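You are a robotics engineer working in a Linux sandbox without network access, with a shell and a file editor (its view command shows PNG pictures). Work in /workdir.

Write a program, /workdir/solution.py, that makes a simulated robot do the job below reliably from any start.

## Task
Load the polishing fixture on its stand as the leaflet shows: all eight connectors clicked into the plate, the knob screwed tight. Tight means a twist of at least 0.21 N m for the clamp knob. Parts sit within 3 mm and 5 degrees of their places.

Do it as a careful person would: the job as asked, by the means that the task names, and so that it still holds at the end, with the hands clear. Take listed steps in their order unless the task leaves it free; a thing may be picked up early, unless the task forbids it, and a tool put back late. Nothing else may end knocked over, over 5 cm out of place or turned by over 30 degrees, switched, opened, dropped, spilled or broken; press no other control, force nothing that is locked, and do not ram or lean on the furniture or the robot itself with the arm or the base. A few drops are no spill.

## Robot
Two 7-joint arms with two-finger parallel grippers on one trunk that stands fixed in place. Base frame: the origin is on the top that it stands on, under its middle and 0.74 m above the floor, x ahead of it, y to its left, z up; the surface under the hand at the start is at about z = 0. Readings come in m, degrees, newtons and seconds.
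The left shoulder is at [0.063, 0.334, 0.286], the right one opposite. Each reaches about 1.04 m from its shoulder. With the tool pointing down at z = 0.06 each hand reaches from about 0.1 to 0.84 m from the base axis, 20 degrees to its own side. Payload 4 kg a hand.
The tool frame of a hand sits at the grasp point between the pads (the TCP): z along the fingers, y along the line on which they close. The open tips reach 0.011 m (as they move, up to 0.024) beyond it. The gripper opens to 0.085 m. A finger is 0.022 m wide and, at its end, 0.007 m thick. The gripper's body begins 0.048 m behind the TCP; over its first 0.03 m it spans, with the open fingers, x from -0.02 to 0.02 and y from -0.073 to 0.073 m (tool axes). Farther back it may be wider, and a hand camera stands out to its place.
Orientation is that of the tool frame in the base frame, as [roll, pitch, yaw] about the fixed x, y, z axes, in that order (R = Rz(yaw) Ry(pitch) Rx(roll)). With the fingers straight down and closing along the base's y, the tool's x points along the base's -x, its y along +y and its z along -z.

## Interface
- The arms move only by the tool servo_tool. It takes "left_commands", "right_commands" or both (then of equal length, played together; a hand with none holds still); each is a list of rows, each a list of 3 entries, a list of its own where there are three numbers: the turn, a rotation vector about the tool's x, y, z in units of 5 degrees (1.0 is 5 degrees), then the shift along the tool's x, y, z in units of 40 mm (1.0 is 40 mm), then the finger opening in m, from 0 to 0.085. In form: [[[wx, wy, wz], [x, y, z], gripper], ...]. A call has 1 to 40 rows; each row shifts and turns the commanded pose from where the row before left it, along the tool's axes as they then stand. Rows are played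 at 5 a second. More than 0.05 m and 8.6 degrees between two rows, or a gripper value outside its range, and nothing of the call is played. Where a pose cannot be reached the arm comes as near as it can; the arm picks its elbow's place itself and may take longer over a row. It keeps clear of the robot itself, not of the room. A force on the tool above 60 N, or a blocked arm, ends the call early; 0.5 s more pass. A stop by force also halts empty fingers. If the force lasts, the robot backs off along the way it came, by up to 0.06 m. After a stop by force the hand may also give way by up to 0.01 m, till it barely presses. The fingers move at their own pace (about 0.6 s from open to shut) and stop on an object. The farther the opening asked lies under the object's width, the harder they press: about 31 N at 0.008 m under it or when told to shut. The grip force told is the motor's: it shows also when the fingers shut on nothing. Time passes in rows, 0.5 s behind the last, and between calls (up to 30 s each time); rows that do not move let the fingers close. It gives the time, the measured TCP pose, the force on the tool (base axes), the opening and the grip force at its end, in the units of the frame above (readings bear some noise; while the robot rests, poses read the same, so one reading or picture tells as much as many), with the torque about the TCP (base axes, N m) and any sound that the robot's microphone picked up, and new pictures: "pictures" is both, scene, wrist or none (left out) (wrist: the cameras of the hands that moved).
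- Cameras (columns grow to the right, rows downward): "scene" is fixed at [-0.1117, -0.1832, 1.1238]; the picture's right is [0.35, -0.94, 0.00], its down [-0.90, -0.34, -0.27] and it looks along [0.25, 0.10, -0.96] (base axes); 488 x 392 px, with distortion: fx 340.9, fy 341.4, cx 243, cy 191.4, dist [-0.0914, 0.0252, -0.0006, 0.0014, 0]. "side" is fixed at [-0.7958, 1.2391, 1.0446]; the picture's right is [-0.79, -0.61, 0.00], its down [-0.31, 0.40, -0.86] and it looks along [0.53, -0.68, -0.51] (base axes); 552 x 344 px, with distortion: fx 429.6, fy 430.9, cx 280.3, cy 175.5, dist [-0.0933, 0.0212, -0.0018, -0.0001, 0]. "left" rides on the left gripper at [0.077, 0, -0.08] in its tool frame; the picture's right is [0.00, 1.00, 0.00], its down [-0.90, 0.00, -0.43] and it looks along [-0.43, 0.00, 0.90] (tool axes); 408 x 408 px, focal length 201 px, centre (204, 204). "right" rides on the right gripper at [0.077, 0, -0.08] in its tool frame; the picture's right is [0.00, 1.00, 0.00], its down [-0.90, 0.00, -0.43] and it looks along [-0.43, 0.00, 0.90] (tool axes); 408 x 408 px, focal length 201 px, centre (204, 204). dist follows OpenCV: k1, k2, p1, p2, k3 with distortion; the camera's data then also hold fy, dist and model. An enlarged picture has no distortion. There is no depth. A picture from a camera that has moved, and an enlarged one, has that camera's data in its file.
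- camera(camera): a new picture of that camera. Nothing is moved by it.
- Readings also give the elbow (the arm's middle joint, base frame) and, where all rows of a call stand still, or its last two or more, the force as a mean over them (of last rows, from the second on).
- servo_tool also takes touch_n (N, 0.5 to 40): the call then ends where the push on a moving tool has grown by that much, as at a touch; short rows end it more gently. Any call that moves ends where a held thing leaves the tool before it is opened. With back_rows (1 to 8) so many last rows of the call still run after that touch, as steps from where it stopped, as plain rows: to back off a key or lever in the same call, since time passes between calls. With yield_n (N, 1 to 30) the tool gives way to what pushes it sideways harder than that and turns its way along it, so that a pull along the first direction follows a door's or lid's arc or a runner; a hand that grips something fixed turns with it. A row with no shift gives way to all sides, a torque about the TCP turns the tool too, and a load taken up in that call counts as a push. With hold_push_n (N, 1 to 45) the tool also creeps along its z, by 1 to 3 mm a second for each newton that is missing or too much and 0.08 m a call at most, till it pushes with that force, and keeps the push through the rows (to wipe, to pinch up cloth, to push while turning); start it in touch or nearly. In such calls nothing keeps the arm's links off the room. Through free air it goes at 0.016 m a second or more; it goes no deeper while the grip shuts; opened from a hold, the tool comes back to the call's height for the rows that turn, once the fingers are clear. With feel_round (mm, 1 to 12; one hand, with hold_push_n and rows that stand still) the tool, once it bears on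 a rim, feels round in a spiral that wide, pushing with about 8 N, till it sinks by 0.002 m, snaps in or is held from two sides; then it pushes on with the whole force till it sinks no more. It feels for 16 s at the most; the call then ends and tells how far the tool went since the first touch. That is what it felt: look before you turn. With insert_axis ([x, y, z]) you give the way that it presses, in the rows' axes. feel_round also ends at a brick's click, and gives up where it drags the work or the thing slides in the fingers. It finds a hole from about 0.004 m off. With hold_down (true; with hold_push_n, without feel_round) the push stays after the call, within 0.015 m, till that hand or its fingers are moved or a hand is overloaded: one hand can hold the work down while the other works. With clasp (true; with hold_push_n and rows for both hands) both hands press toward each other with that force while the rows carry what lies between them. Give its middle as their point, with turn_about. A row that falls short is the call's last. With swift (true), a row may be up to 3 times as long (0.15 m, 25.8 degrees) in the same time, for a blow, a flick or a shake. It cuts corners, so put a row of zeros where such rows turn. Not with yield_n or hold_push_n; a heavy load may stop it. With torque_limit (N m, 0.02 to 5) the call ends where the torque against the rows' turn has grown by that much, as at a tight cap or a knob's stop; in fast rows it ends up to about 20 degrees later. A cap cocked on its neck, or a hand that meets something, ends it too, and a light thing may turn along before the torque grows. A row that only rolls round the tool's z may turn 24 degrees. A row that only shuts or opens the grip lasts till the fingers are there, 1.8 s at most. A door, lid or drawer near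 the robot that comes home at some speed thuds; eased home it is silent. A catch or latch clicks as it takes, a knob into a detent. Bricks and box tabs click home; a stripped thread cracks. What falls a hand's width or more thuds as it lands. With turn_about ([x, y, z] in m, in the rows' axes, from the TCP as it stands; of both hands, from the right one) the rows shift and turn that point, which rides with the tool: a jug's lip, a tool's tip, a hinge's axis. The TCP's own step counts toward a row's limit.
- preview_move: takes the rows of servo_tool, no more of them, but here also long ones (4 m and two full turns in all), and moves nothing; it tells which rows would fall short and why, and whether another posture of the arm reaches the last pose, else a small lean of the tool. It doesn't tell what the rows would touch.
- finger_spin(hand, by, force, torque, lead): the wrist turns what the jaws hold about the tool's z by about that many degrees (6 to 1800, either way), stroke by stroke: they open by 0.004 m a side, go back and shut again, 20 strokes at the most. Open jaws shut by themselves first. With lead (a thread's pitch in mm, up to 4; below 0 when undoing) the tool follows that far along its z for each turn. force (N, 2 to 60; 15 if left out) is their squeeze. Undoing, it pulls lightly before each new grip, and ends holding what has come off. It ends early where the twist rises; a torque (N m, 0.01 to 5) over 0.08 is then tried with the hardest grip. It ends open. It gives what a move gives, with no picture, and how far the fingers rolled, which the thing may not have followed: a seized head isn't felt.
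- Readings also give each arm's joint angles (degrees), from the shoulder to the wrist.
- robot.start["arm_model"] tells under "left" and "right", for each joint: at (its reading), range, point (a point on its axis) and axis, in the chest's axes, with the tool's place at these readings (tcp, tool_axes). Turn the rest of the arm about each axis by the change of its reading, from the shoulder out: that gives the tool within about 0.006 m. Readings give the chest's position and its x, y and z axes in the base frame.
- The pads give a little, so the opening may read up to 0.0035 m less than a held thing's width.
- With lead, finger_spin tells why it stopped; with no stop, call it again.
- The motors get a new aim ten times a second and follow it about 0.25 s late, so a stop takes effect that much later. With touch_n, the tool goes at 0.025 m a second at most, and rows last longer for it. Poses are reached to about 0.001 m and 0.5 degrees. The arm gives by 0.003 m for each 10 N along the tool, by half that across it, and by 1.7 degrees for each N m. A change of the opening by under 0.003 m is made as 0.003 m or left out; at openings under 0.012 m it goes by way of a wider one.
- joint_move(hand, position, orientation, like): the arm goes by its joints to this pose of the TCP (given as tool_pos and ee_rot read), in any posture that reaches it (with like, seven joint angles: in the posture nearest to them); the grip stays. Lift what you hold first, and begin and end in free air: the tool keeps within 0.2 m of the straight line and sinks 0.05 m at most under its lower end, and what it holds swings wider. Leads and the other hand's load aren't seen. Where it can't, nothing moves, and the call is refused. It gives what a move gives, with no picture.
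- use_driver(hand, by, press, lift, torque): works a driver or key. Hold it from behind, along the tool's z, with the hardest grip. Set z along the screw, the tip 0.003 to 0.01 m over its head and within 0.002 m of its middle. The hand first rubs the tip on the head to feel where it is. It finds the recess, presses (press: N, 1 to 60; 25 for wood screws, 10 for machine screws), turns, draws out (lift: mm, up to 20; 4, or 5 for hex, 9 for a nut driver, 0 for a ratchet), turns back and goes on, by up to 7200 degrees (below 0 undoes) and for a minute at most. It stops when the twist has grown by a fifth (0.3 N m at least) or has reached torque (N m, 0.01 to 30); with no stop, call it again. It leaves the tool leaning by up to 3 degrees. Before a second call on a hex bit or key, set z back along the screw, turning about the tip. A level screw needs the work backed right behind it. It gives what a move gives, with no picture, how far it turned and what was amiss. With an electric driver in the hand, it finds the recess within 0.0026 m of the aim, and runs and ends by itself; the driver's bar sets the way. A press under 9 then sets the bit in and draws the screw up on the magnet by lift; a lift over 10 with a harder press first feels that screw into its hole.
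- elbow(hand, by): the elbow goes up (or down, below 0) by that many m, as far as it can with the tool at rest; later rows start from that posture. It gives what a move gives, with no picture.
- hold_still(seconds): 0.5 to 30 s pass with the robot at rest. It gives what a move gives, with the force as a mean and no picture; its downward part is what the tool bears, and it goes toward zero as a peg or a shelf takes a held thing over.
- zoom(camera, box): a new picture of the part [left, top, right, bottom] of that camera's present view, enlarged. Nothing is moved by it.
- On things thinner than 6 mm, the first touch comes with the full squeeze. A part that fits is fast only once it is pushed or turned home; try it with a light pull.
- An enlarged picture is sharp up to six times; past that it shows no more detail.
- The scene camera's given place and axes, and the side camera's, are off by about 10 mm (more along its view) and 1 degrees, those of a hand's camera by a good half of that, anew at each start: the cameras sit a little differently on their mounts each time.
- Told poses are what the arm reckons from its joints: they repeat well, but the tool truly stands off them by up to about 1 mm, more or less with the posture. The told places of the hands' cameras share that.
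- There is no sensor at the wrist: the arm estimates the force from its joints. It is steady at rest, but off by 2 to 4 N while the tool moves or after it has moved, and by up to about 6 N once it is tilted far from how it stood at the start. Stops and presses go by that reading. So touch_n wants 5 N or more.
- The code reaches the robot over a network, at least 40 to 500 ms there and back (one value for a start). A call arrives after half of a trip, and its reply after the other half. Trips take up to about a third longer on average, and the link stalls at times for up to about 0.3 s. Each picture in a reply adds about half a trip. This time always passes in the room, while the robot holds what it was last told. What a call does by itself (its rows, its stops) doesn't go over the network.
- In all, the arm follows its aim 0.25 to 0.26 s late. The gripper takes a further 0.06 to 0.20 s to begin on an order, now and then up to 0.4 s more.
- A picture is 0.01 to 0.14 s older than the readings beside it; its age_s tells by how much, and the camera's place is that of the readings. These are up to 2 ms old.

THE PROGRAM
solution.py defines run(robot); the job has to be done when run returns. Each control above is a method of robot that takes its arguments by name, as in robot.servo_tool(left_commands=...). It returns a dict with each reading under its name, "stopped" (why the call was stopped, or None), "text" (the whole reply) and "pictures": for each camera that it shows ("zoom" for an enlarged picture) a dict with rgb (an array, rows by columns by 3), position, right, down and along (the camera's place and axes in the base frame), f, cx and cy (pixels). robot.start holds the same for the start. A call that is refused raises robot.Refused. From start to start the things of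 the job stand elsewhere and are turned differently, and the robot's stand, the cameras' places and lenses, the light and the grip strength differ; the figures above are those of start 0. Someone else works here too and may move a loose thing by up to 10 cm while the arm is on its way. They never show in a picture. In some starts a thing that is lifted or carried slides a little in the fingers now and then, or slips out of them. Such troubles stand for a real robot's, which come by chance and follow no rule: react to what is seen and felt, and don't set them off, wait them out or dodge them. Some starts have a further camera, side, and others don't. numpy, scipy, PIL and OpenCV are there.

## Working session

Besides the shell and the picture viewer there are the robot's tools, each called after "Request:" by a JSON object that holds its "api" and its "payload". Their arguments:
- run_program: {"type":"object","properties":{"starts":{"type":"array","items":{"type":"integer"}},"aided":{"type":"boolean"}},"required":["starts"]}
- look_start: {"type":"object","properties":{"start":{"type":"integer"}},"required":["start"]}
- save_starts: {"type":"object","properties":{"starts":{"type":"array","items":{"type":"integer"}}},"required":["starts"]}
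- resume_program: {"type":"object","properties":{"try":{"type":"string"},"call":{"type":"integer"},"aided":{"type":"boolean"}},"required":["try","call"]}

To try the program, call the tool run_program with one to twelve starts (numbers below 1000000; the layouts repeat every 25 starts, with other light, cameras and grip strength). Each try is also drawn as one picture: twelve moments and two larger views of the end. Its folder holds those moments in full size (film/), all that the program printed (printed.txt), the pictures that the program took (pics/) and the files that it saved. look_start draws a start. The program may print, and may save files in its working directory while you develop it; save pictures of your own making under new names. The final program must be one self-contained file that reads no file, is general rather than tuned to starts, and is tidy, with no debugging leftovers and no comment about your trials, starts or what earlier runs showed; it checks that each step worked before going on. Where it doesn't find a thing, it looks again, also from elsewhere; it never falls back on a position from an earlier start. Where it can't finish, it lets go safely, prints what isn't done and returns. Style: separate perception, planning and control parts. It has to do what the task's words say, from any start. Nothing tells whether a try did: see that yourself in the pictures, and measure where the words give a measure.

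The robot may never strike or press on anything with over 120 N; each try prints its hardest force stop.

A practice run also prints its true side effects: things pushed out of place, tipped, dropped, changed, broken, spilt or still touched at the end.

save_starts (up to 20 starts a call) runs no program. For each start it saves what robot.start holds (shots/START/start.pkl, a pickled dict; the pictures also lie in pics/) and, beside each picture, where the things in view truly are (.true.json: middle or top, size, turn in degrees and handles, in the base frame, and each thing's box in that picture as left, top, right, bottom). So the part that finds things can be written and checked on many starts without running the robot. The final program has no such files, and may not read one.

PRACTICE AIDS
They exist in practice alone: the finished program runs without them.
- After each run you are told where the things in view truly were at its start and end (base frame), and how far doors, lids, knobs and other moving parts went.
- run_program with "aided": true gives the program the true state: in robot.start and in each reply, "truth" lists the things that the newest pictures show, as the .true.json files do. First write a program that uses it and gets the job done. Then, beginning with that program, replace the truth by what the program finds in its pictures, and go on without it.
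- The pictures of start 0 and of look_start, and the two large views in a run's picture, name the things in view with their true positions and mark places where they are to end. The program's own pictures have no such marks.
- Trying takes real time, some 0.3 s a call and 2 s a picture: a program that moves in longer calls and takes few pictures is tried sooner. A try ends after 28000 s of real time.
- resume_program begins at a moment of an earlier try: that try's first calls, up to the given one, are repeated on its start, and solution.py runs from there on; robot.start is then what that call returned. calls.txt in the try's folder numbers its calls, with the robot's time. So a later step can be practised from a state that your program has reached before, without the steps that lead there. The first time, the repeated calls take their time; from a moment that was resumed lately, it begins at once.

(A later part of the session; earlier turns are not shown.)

Request:
{"api": "run_program", "payload": {"starts": [6,1,3,0,2,4,7,11,14,16,18,28], "aided": true}}

```text
start 6: the program ran to its end; ended at 628 s after 416 calls; force stops 0; side effects: none; picture: runs/044_start6/film.png
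truly, at the start (base frame, m): polishing plate middle [0.13, 0.156, 0.047], turned 132.0 degrees; boot guide middle [0.246, 0.357, 0.015], turned -15.0 degrees; large ring weight middle [0.208, -0.377, 0.007], turned -161.0 degrees; small ring weight middle [0.363, -0.374, 0.007], turned -147.0 degrees; cured connector middle [0.161, -0.044, 0.036], turned -88.0 degrees; cured connector middle [0.163, -0.086, 0.036], turned -88.0 degrees; cured connector middle [0.164, -0.128, 0.036], turned -88.0 degrees; cured connector middle [0.165, -0.17, 0.036], turned -88.0 degrees; cured connector middle [0.232, -0.13, 0.036], turned -84.0 degrees; cured connector middle [0.237, -0.172, 0.036], turned -84.0 degrees; cured connector middle [0.241, -0.214, 0.036], turned -84.0 degrees; cured connector middle [0.246, -0.255, 0.036], turned -84.0 degrees; clamp knob middle [0.361, 0.319, 0.009], turned 71.0 degrees; leaflet middle [0.501, -0.012, 0.133], turned -79.0 degrees; far connector holder middle [0.239, -0.193, 0.009], turned -84.0 degrees
truly, at the end (base frame, m): polishing plate middle [0.255, -0.001, 0.077], turned 90.0 degrees; boot guide middle [0.246, 0.357, 0.015], turned -15.0 degrees; large ring weight middle [0.208, -0.377, 0.007], turned -161.0 degrees; small ring weight middle [0.363, -0.374, 0.007], turned -147.0 degrees; cured connector middle [0.21, -0.019, 0.061], turned -91.0 degrees; cured connector middle [0.193, -0.056, 0.005], turned 93.0 degrees; cured connector middle [0.236, 0.044, 0.061], turned -90.0 degrees; cured connector middle [0.236, -0.045, 0.061], turned -90.0 degrees; cured connector middle [0.273, -0.045, 0.061], turned -90.0 degrees; cured connector middle [0.273, 0.044, 0.061], turned 89.0 degrees; cured connector middle [0.299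, -0.019, 0.061], turned -89.0 degrees; cured connector middle [0.299, 0.018, 0.061], turned 91.0 degrees; clamp knob middle [0.361, 0.319, 0.009], turned 71.0 degrees
Setback: the connector slipped out.
Setback: the fingers didn't close on the connector.
Setback: the connector slipped out.
Setback: the connector slipped out.
EXP the connector isn't found
end {'calls': 412, 't': 627.6, 'pics': 151}

start 1: the program ran to its end; ended at 681 s after 478 calls; force stops 0; side effects: none; picture: runs/044_start1/film.png
truly, at the start (base frame, m): polishing plate middle [0.119, 0.171, 0.047], turned 111.0 degrees; boot guide middle [0.324, 0.43, 0.015], turned 37.0 degrees; large ring weight middle [0.483, -0.337, 0.007], turned -121.0 degrees; small ring weight middle [0.315, -0.25, 0.007], turned 28.0 degrees; cured connector middle [0.081, -0.048, 0.036], turned -80.0 degrees; cured connector middle [0.088, -0.089, 0.036], turned -80.0 degrees; cured connector middle [0.096, -0.13, 0.036], turned -80.0 degrees; cured connector middle [0.24, -0.183, 0.036], turned -110.0 degrees; cured connector middle [0.225, -0.222, 0.036], turned -110.0 degrees; cured connector middle [0.21, -0.262, 0.036], turned -110.0 degrees; cured connector middle [0.196, -0.301, 0.036], turned -110.0 degrees; clamp knob middle [0.349, 0.291, 0.009], turned -122.0 degrees; leaflet middle [0.475, 0.031, 0.133], turned -92.0 degrees; far connector holder middle [0.218, -0.242, 0.009], turned -110.0 degrees
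truly, at the end (base frame, m): polishing plate middle [0.255, 0.001, 0.077], turned 89.0 degrees; boot guide middle [0.324, 0.43, 0.015], turned 37.0 degrees; large ring weight middle [0.483, -0.337, 0.007], turned -121.0 degrees; small ring weight middle [0.315, -0.25, 0.007], turned 28.0 degrees; cured connector middle [0.236, -0.043, 0.062], turned -91.0 degrees; cured connector middle [0.211, -0.017, 0.061], turned -91.0 degrees; cured connector middle [0.237, 0.045, 0.061], turned -91.0 degrees; cured connector middle [0.211, 0.02, 0.061], turned -91.0 degrees; cured connector middle [0.299, -0.019, 0.061], turned -91.0 degrees; cured connector middle [0.3, 0.018, 0.062], turned 89.0 degrees; cured connector middle [0.273, -0.044, 0.061], turned -91.0 degrees; cured connector middle [0.274, 0.045, 0.061], turned -91.0 degrees; clamp knob middle [0.349, 0.291, 0.009], turned -122.0 degrees
Setback: the connector slipped out.
Setback: the connector slipped out.
Setback: the connector slipped out.
Setback: the left arm didn't arrive: None.
Setback: the connector slipped out.
Setback: the connector has slid in the fingers.
end {'calls': 474, 't': 680.7, 'pics': 153}

start 3: the program ran to its end; ended at 687 s after 433 calls; force stops 0; side effects: none; picture: runs/044_start3/film.png
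truly, at the start (base frame, m): polishing plate middle [0.213, 0.188, 0.047], turned 156.0 degrees; boot guide middle [0.264, 0.451, 0.015], turned 110.0 degrees; large ring weight middle [0.281, -0.431, 0.007], turned 53.0 degrees; small ring weight middle [0.486, -0.26, 0.007], turned -78.0 degrees; cured connector middle [0.161, -0.05, 0.036], turned -86.0 degrees; cured connector middle [0.164, -0.092, 0.036], turned -86.0 degrees; cured connector middle [0.167, -0.134, 0.036], turned -86.0 degrees; cured connector middle [0.323, -0.126, 0.036], turned -88.0 degrees; cured connector middle [0.325, -0.168, 0.036], turned -88.0 degrees; cured connector middle [0.326, -0.21, 0.036], turned -88.0 degrees; cured connector middle [0.328, -0.252, 0.036], turned -88.0 degrees; clamp knob middle [0.339, 0.158, 0.009], turned -15.0 degrees; leaflet middle [0.492, 0.058, 0.133], turned -88.0 degrees; far connector holder middle [0.326, -0.189, 0.009], turned -88.0 degrees; near connector holder middle [0.166, -0.113, 0.009], turned -86.0 degrees
truly, at the end (base frame, m): polishing plate middle [0.255, -0.001, 0.077], turned 90.0 degrees; boot guide middle [0.264, 0.451, 0.015], turned 110.0 degrees; large ring weight middle [0.281, -0.431, 0.007], turned 53.0 degrees; small ring weight middle [0.486, -0.26, 0.007], turned -78.0 degrees; cured connector middle [0.211, -0.02, 0.061], turned -90.0 degrees; cured connector middle [0.237, -0.045, 0.061], turned -90.0 degrees; cured connector middle [0.212, 0.017, 0.061], turned -90.0 degrees; cured connector middle [0.237, 0.044, 0.061], turned -90.0 degrees; cured connector middle [0.274, -0.045, 0.061], turned -89.0 degrees; cured connector middle [0.3, 0.018, 0.061], turned 91.0 degrees; cured connector middle [0.3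, -0.019, 0.062], turned -90.0 degrees; clamp knob middle [0.339, 0.158, 0.009], turned -15.0 degrees
Setback: the connector slipped out.
Setback: the connector slipped out.
Setback: the connector slipped out.
While looking around, a joint move was refused: it found no way there; nothing moved.
Setback: the connector has slid in the fingers.
Setback: the connector has slid in the fingers.
end {'calls': 429, 't': 687.0, 'pics': 149}

start 0: the program ran to its end; ended at 723 s after 494 calls; force stops 0; side effects: none; picture: runs/044_start0/film.png
truly, at the start (base frame, m): polishing plate middle [0.221, 0.239, 0.047], turned 32.0 degrees; boot guide middle [0.197, 0.452, 0.015], turned -12.0 degrees; large ring weight middle [0.296, -0.411, 0.007], turned -36.0 degrees; small ring weight middle [0.011, -0.189, 0.007], turned -132.0 degrees; cured connector middle [0.213, -0.131, 0.036], turned -86.0 degrees; cured connector middle [0.216, -0.173, 0.036], turned -86.0 degrees; cured connector middle [0.219, -0.215, 0.036], turned -86.0 degrees; cured connector middle [0.221, -0.257, 0.036], turned -86.0 degrees; cured connector middle [0.341, -0.121, 0.036], turned -112.0 degrees; cured connector middle [0.326, -0.16, 0.036], turned -112.0 degrees; cured connector middle [0.31, -0.199, 0.036], turned -112.0 degrees; cured connector middle [0.295, -0.238, 0.036], turned -112.0 degrees; clamp knob middle [0.121, -0.059, 0.009], turned -91.0 degrees; leaflet middle [0.509, -0.003, 0.133], turned -93.0 degrees; far connector holder middle [0.318, -0.179, 0.009], turned -112.0 degrees; near connector holder middle [0.217, -0.194, 0.009], turned -86.0 degrees
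truly, at the end (base frame, m): polishing plate middle [0.255, 0.0, 0.077], turned 90.0 degrees; boot guide middle [0.197, 0.452, 0.015], turned -12.0 degrees; large ring weight middle [0.296, -0.411, 0.007], turned -36.0 degrees; small ring weight middle [0.011, -0.189, 0.007], turned -132.0 degrees; cured connector middle [0.211, 0.018, 0.061], turned -90.0 degrees; cured connector middle [0.237, 0.044, 0.061], turned 90.0 degrees; cured connector middle [0.211, -0.018, 0.061], turned -90.0 degrees; cured connector middle [0.236, -0.044, 0.061], turned -91.0 degrees; cured connector middle [0.273, -0.045, 0.061], turned -90.0 degrees; cured connector middle [0.3, -0.019, 0.061], turned -90.0 degrees; cured connector middle [0.273, 0.044, 0.061], turned -90.0 degrees; cured connector middle [0.299, 0.018, 0.061], turned -90.0 degrees; clamp knob middle [0.121, -0.059, 0.009], turned -91.0 degrees
Setback: the connector slipped out.
Setback: the connector slipped out.
Setback: the connector slipped out.
end {'calls': 490, 't': 723.3, 'pics': 170}

start 2: the program ran to its end; ended at 909 s after 558 calls; force stops 0; side effects: none; picture: runs/044_start2/film.png
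truly, at the start (base frame, m): polishing plate middle [0.054, -0.143, 0.047], turned 136.0 degrees; boot guide middle [-0.168, -0.096, 0.015], turned -99.0 degrees; large ring weight middle [0.371, -0.517, 0.007], turned 156.0 degrees; small ring weight middle [0.652, -0.332, 0.007], turned 144.0 degrees; cured connector middle [0.185, -0.364, 0.036], turned -25.0 degrees; cured connector middle [0.223, -0.382, 0.036], turned -25.0 degrees; cured connector middle [0.261, -0.4, 0.036], turned -25.0 degrees; cured connector middle [0.299, -0.418, 0.036], turned -25.0 degrees; cured connector middle [0.365, -0.379, 0.036], turned -19.0 degrees; cured connector middle [0.404, -0.392, 0.036], turned -19.0 degrees; cured connector middle [0.444, -0.406, 0.036], turned -19.0 degrees; cured connector middle [0.484, -0.419, 0.036], turned -19.0 degrees; clamp knob middle [0.358, -0.218, 0.009], turned -92.0 degrees; leaflet middle [0.461, -0.048, 0.133], turned -37.0 degrees; far connector holder middle [0.424, -0.399, 0.009], turned -19.0 degrees; near connector holder middle [0.242, -0.391, 0.009], turned -25.0 degrees
truly, at the end (base frame, m): polishing plate middle [0.251, -0.244, 0.077], turned 135.0 degrees; boot guide middle [-0.168, -0.096, 0.015], turned -99.0 degrees; large ring weight middle [0.371, -0.517, 0.007], turned 156.0 degrees; small ring weight middle [0.652, -0.332, 0.007], turned 144.0 degrees; cured connector middle [0.233, -0.288, 0.061], turned 134.0 degrees; cured connector middle [0.207, -0.262, 0.061], turned -46.0 degrees; cured connector middle [0.269, -0.288, 0.061], turned -46.0 degrees; cured connector middle [0.207, -0.225, 0.061], turned 135.0 degrees; cured connector middle [0.27, -0.2, 0.061], turned -45.0 degrees; cured connector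 middle [0.233, -0.199, 0.061], turned 135.0 degrees; cured connector middle [0.296, -0.263, 0.061], turned -45.0 degrees; cured connector middle [0.296, -0.226, 0.061], turned 135.0 degrees; clamp knob middle [0.358, -0.218, 0.009], turned -92.0 degrees
Setback: the connector slipped out.
Setback: the connector slipped out.
Setback: the connector slipped out.
Setback: the right arm didn't arrive: stopped (right hand): the held thing left the tool; the commanded pose is now the measured one.
Setback: the connector slipped out.
Setback: the connector slipped out.
Setback: the connector has slid in the fingers.
end {'calls': 553, 't': 908.8, 'pics': 176}

start 4: the program ran to its end; ended at 693 s after 405 calls; force stops 0; side effects: none; picture: runs/044_start4/film.png
truly, at the start (base frame, m): polishing plate middle [0.022, 0.171, 0.047], turned -97.0 degrees; boot guide middle [0.282, 0.462, 0.015], turned 66.0 degrees; large ring weight middle [0.193, -0.336, 0.007], turned 32.0 degrees; small ring weight middle [0.312, -0.123, 0.007], turned 96.0 degrees; cured connector middle [0.068, -0.065, 0.036], turned -82.0 degrees; cured connector middle [0.073, -0.106, 0.036], turned -82.0 degrees; cured connector middle [0.079, -0.148, 0.036], turned -82.0 degrees; cured connector middle [0.084, -0.189, 0.036], turned -82.0 degrees; cured connector middle [0.192, -0.094, 0.036], turned -70.0 degrees; cured connector middle [0.206, -0.134, 0.036], turned -70.0 degrees; cured connector middle [0.221, -0.173, 0.036], turned -70.0 degrees; cured connector middle [0.235, -0.212, 0.036], turned -70.0 degrees; clamp knob middle [0.218, 0.197, 0.009], turned 152.0 degrees; leaflet middle [0.481, -0.004, 0.133], turned -84.0 degrees; far connector holder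 middle [0.214, -0.153, 0.009], turned -70.0 degrees
truly, at the end (base frame, m): polishing plate middle [0.205, 0.05, 0.077], turned -91.0 degrees; boot guide middle [0.189, 0.473, 0.015], turned 71.0 degrees; large ring weight middle [0.193, -0.336, 0.007], turned 32.0 degrees; small ring weight middle [0.312, -0.123, 0.007], turned 96.0 degrees; cured connector middle [0.161, 0.069, 0.062], turned -91.0 degrees; cured connector middle [0.186, 0.006, 0.061], turned -91.0 degrees; cured connector middle [0.16, 0.033, 0.062], turned -91.0 degrees; cured connector middle [0.188, 0.095, 0.061], turned -91.0 degrees; cured connector middle [0.223, 0.005, 0.061], turned -91.0 degrees; cured connector middle [0.224, 0.094, 0.061], turned -91.0 degrees; cured connector middle [0.25, 0.067, 0.061], turned -91.0 degrees; cured connector middle [0.249, 0.031, 0.061], turned 89.0 degrees; clamp knob middle [0.218, 0.197, 0.009], turned 152.0 degrees
Setback: the connector slipped out.
Setback: something was moved.
Setback: the connector slipped out.
Setback: the connector slipped out.
end {'calls': 402, 't': 692.9, 'pics': 138}

start 7: the program ran to its end; ended at 867 s after 453 calls; force stops 0; side effects: none; picture: runs/044_start7/film.png
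truly, at the start (base frame, m): polishing plate middle [0.243, 0.027, 0.047], turned -50.0 degrees; boot guide middle [0.358, 0.27, 0.015], turned 83.0 degrees; large ring weight middle [0.214, -0.611, 0.007], turned 75.0 degrees; small ring weight middle [0.422, -0.524, 0.007], turned 133.0 degrees; cured connector middle [0.15, -0.315, 0.036], turned -79.0 degrees; cured connector middle [0.158, -0.356, 0.036], turned -79.0 degrees; cured connector middle [0.166, -0.398, 0.036], turned -79.0 degrees; cured connector middle [0.174, -0.439, 0.036], turned -79.0 degrees; cured connector middle [0.284, -0.377, 0.036], turned -75.0 degrees; cured connector middle [0.295, -0.418, 0.036], turned -75.0 degrees; cured connector middle [0.306, -0.458, 0.036], turned -75.0 degrees; cured connector middle [0.317, -0.499, 0.036], turned -75.0 degrees; clamp knob middle [0.442, 0.014, 0.009], turned 85.0 degrees; leaflet middle [0.462, -0.242, 0.133], turned -92.0 degrees; far connector holder middle [0.3, -0.438, 0.009], turned -75.0 degrees; near connector holder middle [0.162, -0.377, 0.009], turned -79.0 degrees
truly, at the end (base frame, m): polishing plate middle [0.255, -0.2, 0.077], turned -88.0 degrees; boot guide middle [0.358, 0.27, 0.015], turned 83.0 degrees; large ring weight middle [0.214, -0.611, 0.007], turned 75.0 degrees; small ring weight middle [0.422, -0.524, 0.007], turned 133.0 degrees; cured connector middle [0.21, -0.183, 0.061], turned 92.0 degrees; cured connector middle [0.211, -0.22, 0.062], turned -90.0 degrees; cured connector middle [0.238, -0.245, 0.061], turned -88.0 degrees; cured connector middle [0.235, -0.156, 0.061], turned 92.0 degrees; cured connector middle [0.272, -0.155, 0.061], turned -88.0 degrees; cured connector middle [0.275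, -0.244, 0.061], turned 92.0 degrees; cured connector middle [0.3, -0.217, 0.061], turned -89.0 degrees; cured connector middle [0.299, -0.181, 0.061], turned 92.0 degrees; clamp knob middle [0.442, 0.014, 0.009], turned 85.0 degrees
Setback: the polishing plate isn't seen in its place.
Setback: the connector slipped out.
Setback: the connector slipped out.
Setback: no grasp brings the connector on.
Setback: the connector slipped out.
Setback: the connector has slid in the fingers.
end {'calls': 450, 't': 867.2, 'pics': 153}

start 11: the program ran to its end; ended at 840 s after 498 calls; force stops 0; side effects: none; picture: runs/044_start11/film.png
truly, at the start (base frame, m): polishing plate middle [0.183, 0.195, 0.047], turned 92.0 degrees; boot guide middle [0.231, 0.401, 0.015], turned 153.0 degrees; large ring weight middle [0.302, -0.396, 0.007], turned -81.0 degrees; small ring weight middle [0.047, -0.129, 0.007], turned -53.0 degrees; cured connector middle [0.212, -0.124, 0.036], turned -85.0 degrees; cured connector middle [0.215, -0.166, 0.036], turned -85.0 degrees; cured connector middle [0.218, -0.208, 0.036], turned -85.0 degrees; cured connector middle [0.222, -0.25, 0.036], turned -85.0 degrees; cured connector middle [0.312, -0.121, 0.036], turned -69.0 degrees; cured connector middle [0.327, -0.16, 0.036], turned -69.0 degrees; cured connector middle [0.343, -0.2, 0.036], turned -69.0 degrees; cured connector middle [0.358, -0.239, 0.036], turned -69.0 degrees; clamp knob middle [0.366, 0.227, 0.009], turned -37.0 degrees; leaflet middle [0.523, -0.08, 0.133], turned -89.0 degrees; far connector holder middle [0.335, -0.18, 0.009], turned -69.0 degrees; near connector holder middle [0.217, -0.187, 0.009], turned -85.0 degrees
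truly, at the end (base frame, m): polishing plate middle [0.255, 0.0, 0.077], turned 89.0 degrees; boot guide middle [0.231, 0.401, 0.015], turned 153.0 degrees; large ring weight middle [0.302, -0.396, 0.007], turned -81.0 degrees; small ring weight middle [0.047, -0.129, 0.007], turned -53.0 degrees; cured connector middle [0.21, -0.018, 0.061], turned -91.0 degrees; cured connector middle [0.238, 0.044, 0.061], turned -91.0 degrees; cured connector middle [0.236, -0.044, 0.061], turned 89.0 degrees; cured connector middle [0.211, 0.019, 0.061], turned -91.0 degrees; cured connector middle [0.29, -0.065, 0.036], turned -74.0 degrees; cured connector middle [0.274, 0.044, 0.061], turned -92.0 degrees; cured connector middle [0.273, -0.045, 0.061], turned -91.0 degrees; cured connector middle [0.3, 0.017, 0.061], turned -90.0 degrees; clamp knob middle [0.366, 0.227, 0.009], turned -37.0 degrees
Setback: the polishing plate isn't seen in its place.
Setback: the connector slipped out.
EXP the connector isn't found
Setback: the connector slipped out.
Setback: the connector slipped out.
end {'calls': 494, 't': 839.5, 'pics': 197}

start 14: the program ran to its end; ended at 728 s after 484 calls; force stops 0; side effects: none; picture: runs/044_start14/film.png
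truly, at the start (base frame, m): polishing plate middle [0.114, -0.095, 0.047], turned 20.0 degrees; boot guide middle [-0.092, -0.213, 0.015], turned 67.0 degrees; large ring weight middle [0.421, -0.588, 0.007], turned -149.0 degrees; small ring weight middle [0.486, -0.322, 0.007], turned -137.0 degrees; cured connector middle [0.299, -0.406, 0.036], turned -66.0 degrees; cured connector middle [0.316, -0.444, 0.036], turned -66.0 degrees; cured connector middle [0.333, -0.482, 0.036], turned -66.0 degrees; cured connector middle [0.351, -0.52, 0.036], turned -66.0 degrees; cured connector middle [0.404, -0.346, 0.036], turned -54.0 degrees; cured connector middle [0.429, -0.38, 0.036], turned -54.0 degrees; cured connector middle [0.454, -0.414, 0.036], turned -54.0 degrees; cured connector middle [0.478, -0.448, 0.036], turned -54.0 degrees; clamp knob middle [0.29, -0.137, 0.009], turned -178.0 degrees; far connector holder middle [0.441, -0.397, 0.009], turned -54.0 degrees; leaflet middle [0.382, 0.017, 0.133], turned -40.0 degrees; near connector holder middle [0.325, -0.463, 0.009], turned -66.0 degrees
truly, at the end (base frame, m): polishing plate middle [0.251, -0.244, 0.077], turned -46.0 degrees; boot guide middle [-0.092, -0.213, 0.015], turned 67.0 degrees; large ring weight middle [0.421, -0.588, 0.007], turned -149.0 degrees; small ring weight middle [0.486, -0.322, 0.007], turned -137.0 degrees; cured connector middle [0.206, -0.225, 0.061], turned -46.0 degrees; cured connector middle [0.268, -0.288, 0.061], turned -45.0 degrees; cured connector middle [0.206, -0.262, 0.061], turned -46.0 degrees; cured connector middle [0.232, -0.288, 0.061], turned -46.0 degrees; cured connector middle [0.233, -0.199, 0.061], turned -45.0 degrees; cured connector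 middle [0.295, -0.226, 0.061], turned -45.0 degrees; cured connector middle [0.295, -0.262, 0.062], turned -46.0 degrees; cured connector middle [0.269, -0.199, 0.061], turned 134.0 degrees; clamp knob middle [0.29, -0.137, 0.009], turned -178.0 degrees
Setback: the connector slipped out.
Setback: the connector slipped out.
Setback: the right arm didn't arrive: stopped (right hand): the held thing left the tool; the commanded pose is now the measured one.
Setback: the connector slipped out.
Setback: the connector has slid in the fingers.
Setback: the connector slipped out.
end {'calls': 481, 't': 728.4, 'pics': 157}

start 16: the program ran to its end; ended at 787 s after 468 calls; force stops 0; side effects: none; picture: runs/044_start16/film.png
truly, at the start (base frame, m): polishing plate middle [0.22, -0.031, 0.047], turned -36.0 degrees; boot guide middle [0.124, 0.193, 0.015], turned -99.0 degrees; large ring weight middle [0.061, -0.485, 0.007], turned 95.0 degrees; small ring weight middle [0.394, -0.484, 0.007], turned -115.0 degrees; cured connector middle [0.187, -0.371, 0.036], turned -74.0 degrees; cured connector middle [0.198, -0.411, 0.036], turned -74.0 degrees; cured connector middle [0.21, -0.452, 0.036], turned -74.0 degrees; cured connector middle [0.222, -0.492, 0.036], turned -74.0 degrees; cured connector middle [0.344, -0.277, 0.036], turned -99.0 degrees; cured connector middle [0.338, -0.318, 0.036], turned -99.0 degrees; cured connector middle [0.331, -0.36, 0.036], turned -99.0 degrees; cured connector middle [0.324, -0.401, 0.036], turned -99.0 degrees; clamp knob middle [0.403, 0.05, 0.009], turned 79.0 degrees; leaflet middle [0.511, -0.196, 0.133], turned -91.0 degrees; near connector holder middle [0.204, -0.431, 0.009],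 turned -74.0 degrees; far connector holder middle [0.334, -0.339, 0.009], turned -99.0 degrees
truly, at the end (base frame, m): polishing plate middle [0.254, -0.2, 0.077], turned -90.0 degrees; boot guide middle [0.124, 0.193, 0.015], turned -99.0 degrees; large ring weight middle [0.061, -0.485, 0.007], turned 95.0 degrees; small ring weight middle [0.394, -0.484, 0.007], turned -115.0 degrees; cured connector middle [0.21, -0.218, 0.061], turned -90.0 degrees; cured connector middle [0.236, -0.244, 0.061], turned 90.0 degrees; cured connector middle [0.21, -0.182, 0.061], turned 90.0 degrees; cured connector middle [0.236, -0.156, 0.061], turned 90.0 degrees; cured connector middle [0.273, -0.244, 0.061], turned 90.0 degrees; cured connector middle [0.273, -0.156, 0.061], turned -90.0 degrees; cured connector middle [0.299, -0.182, 0.061], turned -90.0 degrees; cured connector middle [0.299, -0.218, 0.061], turned -90.0 degrees; clamp knob middle [0.403, 0.05, 0.009], turned 79.0 degrees
Setback: the connector slipped out.
Setback: the connector has slid in the fingers.
Setback: the connector slipped out.
Setback: the connector has slid in the fingers.
Setback: the connector slipped out.
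end {'calls': 465, 't': 787.2, 'pics': 149}

start 18: the program ran to its end; ended at 646 s after 418 calls; force stops 0; side effects: none; picture: runs/044_start18/film.png
truly, at the start (base frame, m): polishing plate middle [0.119, 0.104, 0.047], turned 86.0 degrees; boot guide middle [0.356, 0.302, 0.015], turned -56.0 degrees; large ring weight middle [0.288, -0.469, 0.007], turned 99.0 degrees; small ring weight middle [0.434, -0.338, 0.007], turned -29.0 degrees; cured connector middle [0.178, -0.263, 0.036], turned -89.0 degrees; cured connector middle [0.179, -0.305, 0.036], turned -89.0 degrees; cured connector middle [0.179, -0.347, 0.036], turned -89.0 degrees; cured connector middle [0.18, -0.389, 0.036], turned -89.0 degrees; cured connector middle [0.271, -0.229, 0.036], turned -98.0 degrees; cured connector middle [0.266, -0.27, 0.036], turned -98.0 degrees; cured connector middle [0.26, -0.312, 0.036], turned -98.0 degrees; cured connector middle [0.255, -0.354, 0.036], turned -98.0 degrees; clamp knob middle [0.371, 0.132, 0.009], turned 177.0 degrees; leaflet middle [0.517, -0.065, 0.133], turned -89.0 degrees; far connector holder middle [0.263, -0.291, 0.009], turned -98.0 degrees; near connector holder middle [0.179, -0.326, 0.009], turned -89.0 degrees
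truly, at the end (base frame, m): polishing plate middle [0.255, -0.101, 0.077], turned 91.0 degrees; boot guide middle [0.356, 0.302, 0.015], turned -56.0 degrees; large ring weight middle [0.288, -0.469, 0.007], turned 99.0 degrees; small ring weight middle [0.434, -0.338, 0.007], turned -29.0 degrees; cured connector middle [0.238, -0.145, 0.061], turned -88.0 degrees; cured connector middle [0.21, -0.083, 0.061], turned 92.0 degrees; cured connector middle [0.21, -0.12, 0.061], turned -90.0 degrees; cured connector middle [0.236, -0.056, 0.061], turned 90.0 degrees; cured connector middle [0.272, -0.056, 0.061], turned -89.0 degrees; cured connector middle [0.299, -0.081, 0.061], turned -88.0 degrees; cured connector middle [0.274, -0.144, 0.061], turned -88.0 degrees; cured connector middle [0.3, -0.118, 0.062], turned 92.0 degrees; clamp knob middle [0.371, 0.132, 0.009], turned 177.0 degrees
Setback: the polishing plate isn't seen in its place.
Setback: the connector slipped out.
Setback: the connector slipped out.
Setback: a joint move was refused: it found no way there; nothing moved.
Setback: a joint move was refused: it found no way there; nothing moved.
Setback: a joint move was refused: it found no way there; nothing moved.
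Setback: the connector slipped out.
end {'calls': 415, 't': 646.2, 'pics': 128}

start 28: the program ran to its end; ended at 1903 s after 1155 calls; force stops 0; side effects: none; picture: runs/044_start28/film.png
truly, at the start (base frame, m): polishing plate middle [0.213, 0.188, 0.047], turned 156.0 degrees; boot guide middle [0.264, 0.451, 0.015], turned 110.0 degrees; large ring weight middle [0.281, -0.431, 0.007], turned 53.0 degrees; small ring weight middle [0.486, -0.26, 0.007], turned -78.0 degrees; cured connector middle [0.161, -0.05, 0.036], turned -86.0 degrees; cured connector middle [0.164, -0.092, 0.036], turned -86.0 degrees; cured connector middle [0.167, -0.134, 0.036], turned -86.0 degrees; cured connector middle [0.17, -0.176, 0.036], turned -86.0 degrees; cured connector middle [0.323, -0.126, 0.036], turned -88.0 degrees; cured connector middle [0.325, -0.168, 0.036], turned -88.0 degrees; cured connector middle [0.326, -0.21, 0.036], turned -88.0 degrees; cured connector middle [0.328, -0.252, 0.036], turned -88.0 degrees; clamp knob middle [0.339, 0.158, 0.009], turned -15.0 degrees; leaflet middle [0.492, 0.058, 0.133], turned -88.0 degrees; far connector holder middle [0.326, -0.189, 0.009], turned -88.0 degrees; near connector holder middle [0.166, -0.113, 0.009], turned -86.0 degrees
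truly, at the end (base frame, m): polishing plate middle [0.255, 0.0, 0.077], turned 90.0 degrees; boot guide middle [0.264, 0.451, 0.015], turned 110.0 degrees; large ring weight middle [0.281, -0.431, 0.007], turned 53.0 degrees; small ring weight middle [0.486, -0.26, 0.007], turned -78.0 degrees; cured connector middle [0.21, -0.018, 0.061], turned -90.0 degrees; cured connector middle [0.211, 0.019, 0.062], turned -91.0 degrees; cured connector middle [0.052, 0.026, 0.004], turned -5.0 degrees; cured connector middle [0.237, 0.044, 0.062], turned -90.0 degrees; cured connector middle [0.273, -0.045, 0.061], turned -90.0 degrees; cured connector middle [0.081, 0.19, 0.028], turned 180.0 degrees; cured connector middle [0.299, 0.018, 0.061], turned -90.0 degrees; cured connector middle [0.258, 0.165, 0.028], turned 180.0 degrees; clamp knob middle [0.339, 0.158, 0.009], turned -15.0 degrees
ctor has slid in the fingers.
Setback: the connector doesn't find its socket.
Setback: the connector has slid in the fingers.
Setback: the connector doesn't find its socket.
Setback: the connector doesn't find its socket.
Setback: the connector doesn't find its socket.
Setback: the connector doesn't find its socket.
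Setback: the connector has slid in the fingers.
Setback: the connector doesn't find its socket.
EXP too many setbacks in a row
Setback: the connector doesn't find its socket.
Setback: the connector doesn't find its socket.
Setback: the connector doesn't find its socket.
Setback: the connector isn't seen in its place.
Setback: the connector isn't seen in its place.
Setback: the connector isn't seen in its place.
Setback: the connector isn't seen in its place.
Setback: the connector isn't seen in its place.
Setback: the connector isn't seen in its place.
Setback: the connector isn't seen in its place.
Setback: the connector isn't seen in its place.
Setback: the connector doesn't find its socket.
Setback: the connector doesn't find its socket.
Setback: the connector doesn't find its socket.
Setback: the connector has slid in the fingers.
Setback: the connector doesn't find its socket.
Setback: the connector isn't seen in its place.
Setback: the connector doesn't find its socket.
Setback: the connector doesn't find its socket.
Setback: the connector has slid in the fingers.
Setback: the connector doesn't find its socket.
EXP too many setbacks in a row
Setback: the connector slipped out.
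Setback: no grasp brings the connector on.
Setback: no grasp brings the connector on.
Setback: no grasp brings the connector on.
Setback: no grasp brings the connector on.
Setback: no grasp brings the connector on.
Setback: no grasp brings the connector on.
Setback: no grasp brings the connector on.
Setback: no grasp brings the connector on.
Setback: no grasp brings the connector on.
Setback: no grasp brings the connector on.
Setback: no grasp brings the connector on.
Setback: no grasp brings the connector on.
Setback: no grasp brings the connector on.
Setback: no grasp brings the connector on.
Setback: no grasp brings the connector on.
Setback: no grasp brings the connector on.
Setback: no grasp brings the connector on.
Setback: no grasp brings the connector on.
Setback: no grasp brings the connector on.
Setback: no grasp brings the connector on.
Setback: no grasp brings the connector on.
EXP too many setbacks in a row
end {'calls': 1146, 't': 1903.3, 'pics': 500}
```

```bash
cd /workdir; ls; ls runs | tail -15; wc -l src/*.py
```

```text
base0.py
build.sh
cal0.pkl
cals.pkl
clicks.py
debug.py
debug.txt
dev.py
ed.py
emb.py
exp.py
exp_drag.py
exp_drop2.py
exp_drop3.py
exp_drop4.py
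exp_jm.py
fb.py
final.py
fit0.py
found.pkl
held_cases.pkl
hv.py
j1.py
j2.py
k1.py
lay.py
lint.py
lv.py
m1.py
m10.py
m11.py
m12.py
m13.py
m14.py
m15.py
m16.py
m17.py
m18.py
m19.py
m2.py
m20.py
m21.py
m22.py
m23.py
m24.py
m25.py
m26.py
m27.py
m28.py
m29.py
m3.py
m30.py
m31.py
m32.py
m33.py
m34.py
m35.py
m36.py
m37.py
m38.py
m39.py
m4.py
m40.py
m41.py
m42.py
m43.py
m5.py
m6.py
m7.py
m8.py
m9.py
mkx.py
mounts.py
old
p1.py
p10.py
p2.py
p3.py
p4.py
p5.py
p5a.txt
p5b.txt
p6.py
p7.py
p8.py
p9.py
par0.pkl
pics
runs
s1.py
s2.py
s2a.txt
s2b.txt
s3.py
s4.py
s5.py
s6.py
shots
show.py
sm.py
solution.py
src
start0
t.py
tools.py
v
walls.pkl
xbase.py
043_start6
043_start8
043_start9
044_start0
044_start1
044_start11
044_start14
044_start16
044_start18
044_start2
044_start28
044_start3
044_start4
044_start6
044_start7
   129 src/a_geom.py
   209 src/b_view.py
   137 src/c_parts.py
   216 src/d2_conn.py
   170 src/d_search.py
    49 src/e_world.py
   287 src/f_arm.py
   446 src/g_plan.py
   189 src/h_control.py
   579 src/i_job.py
  2411 total
```

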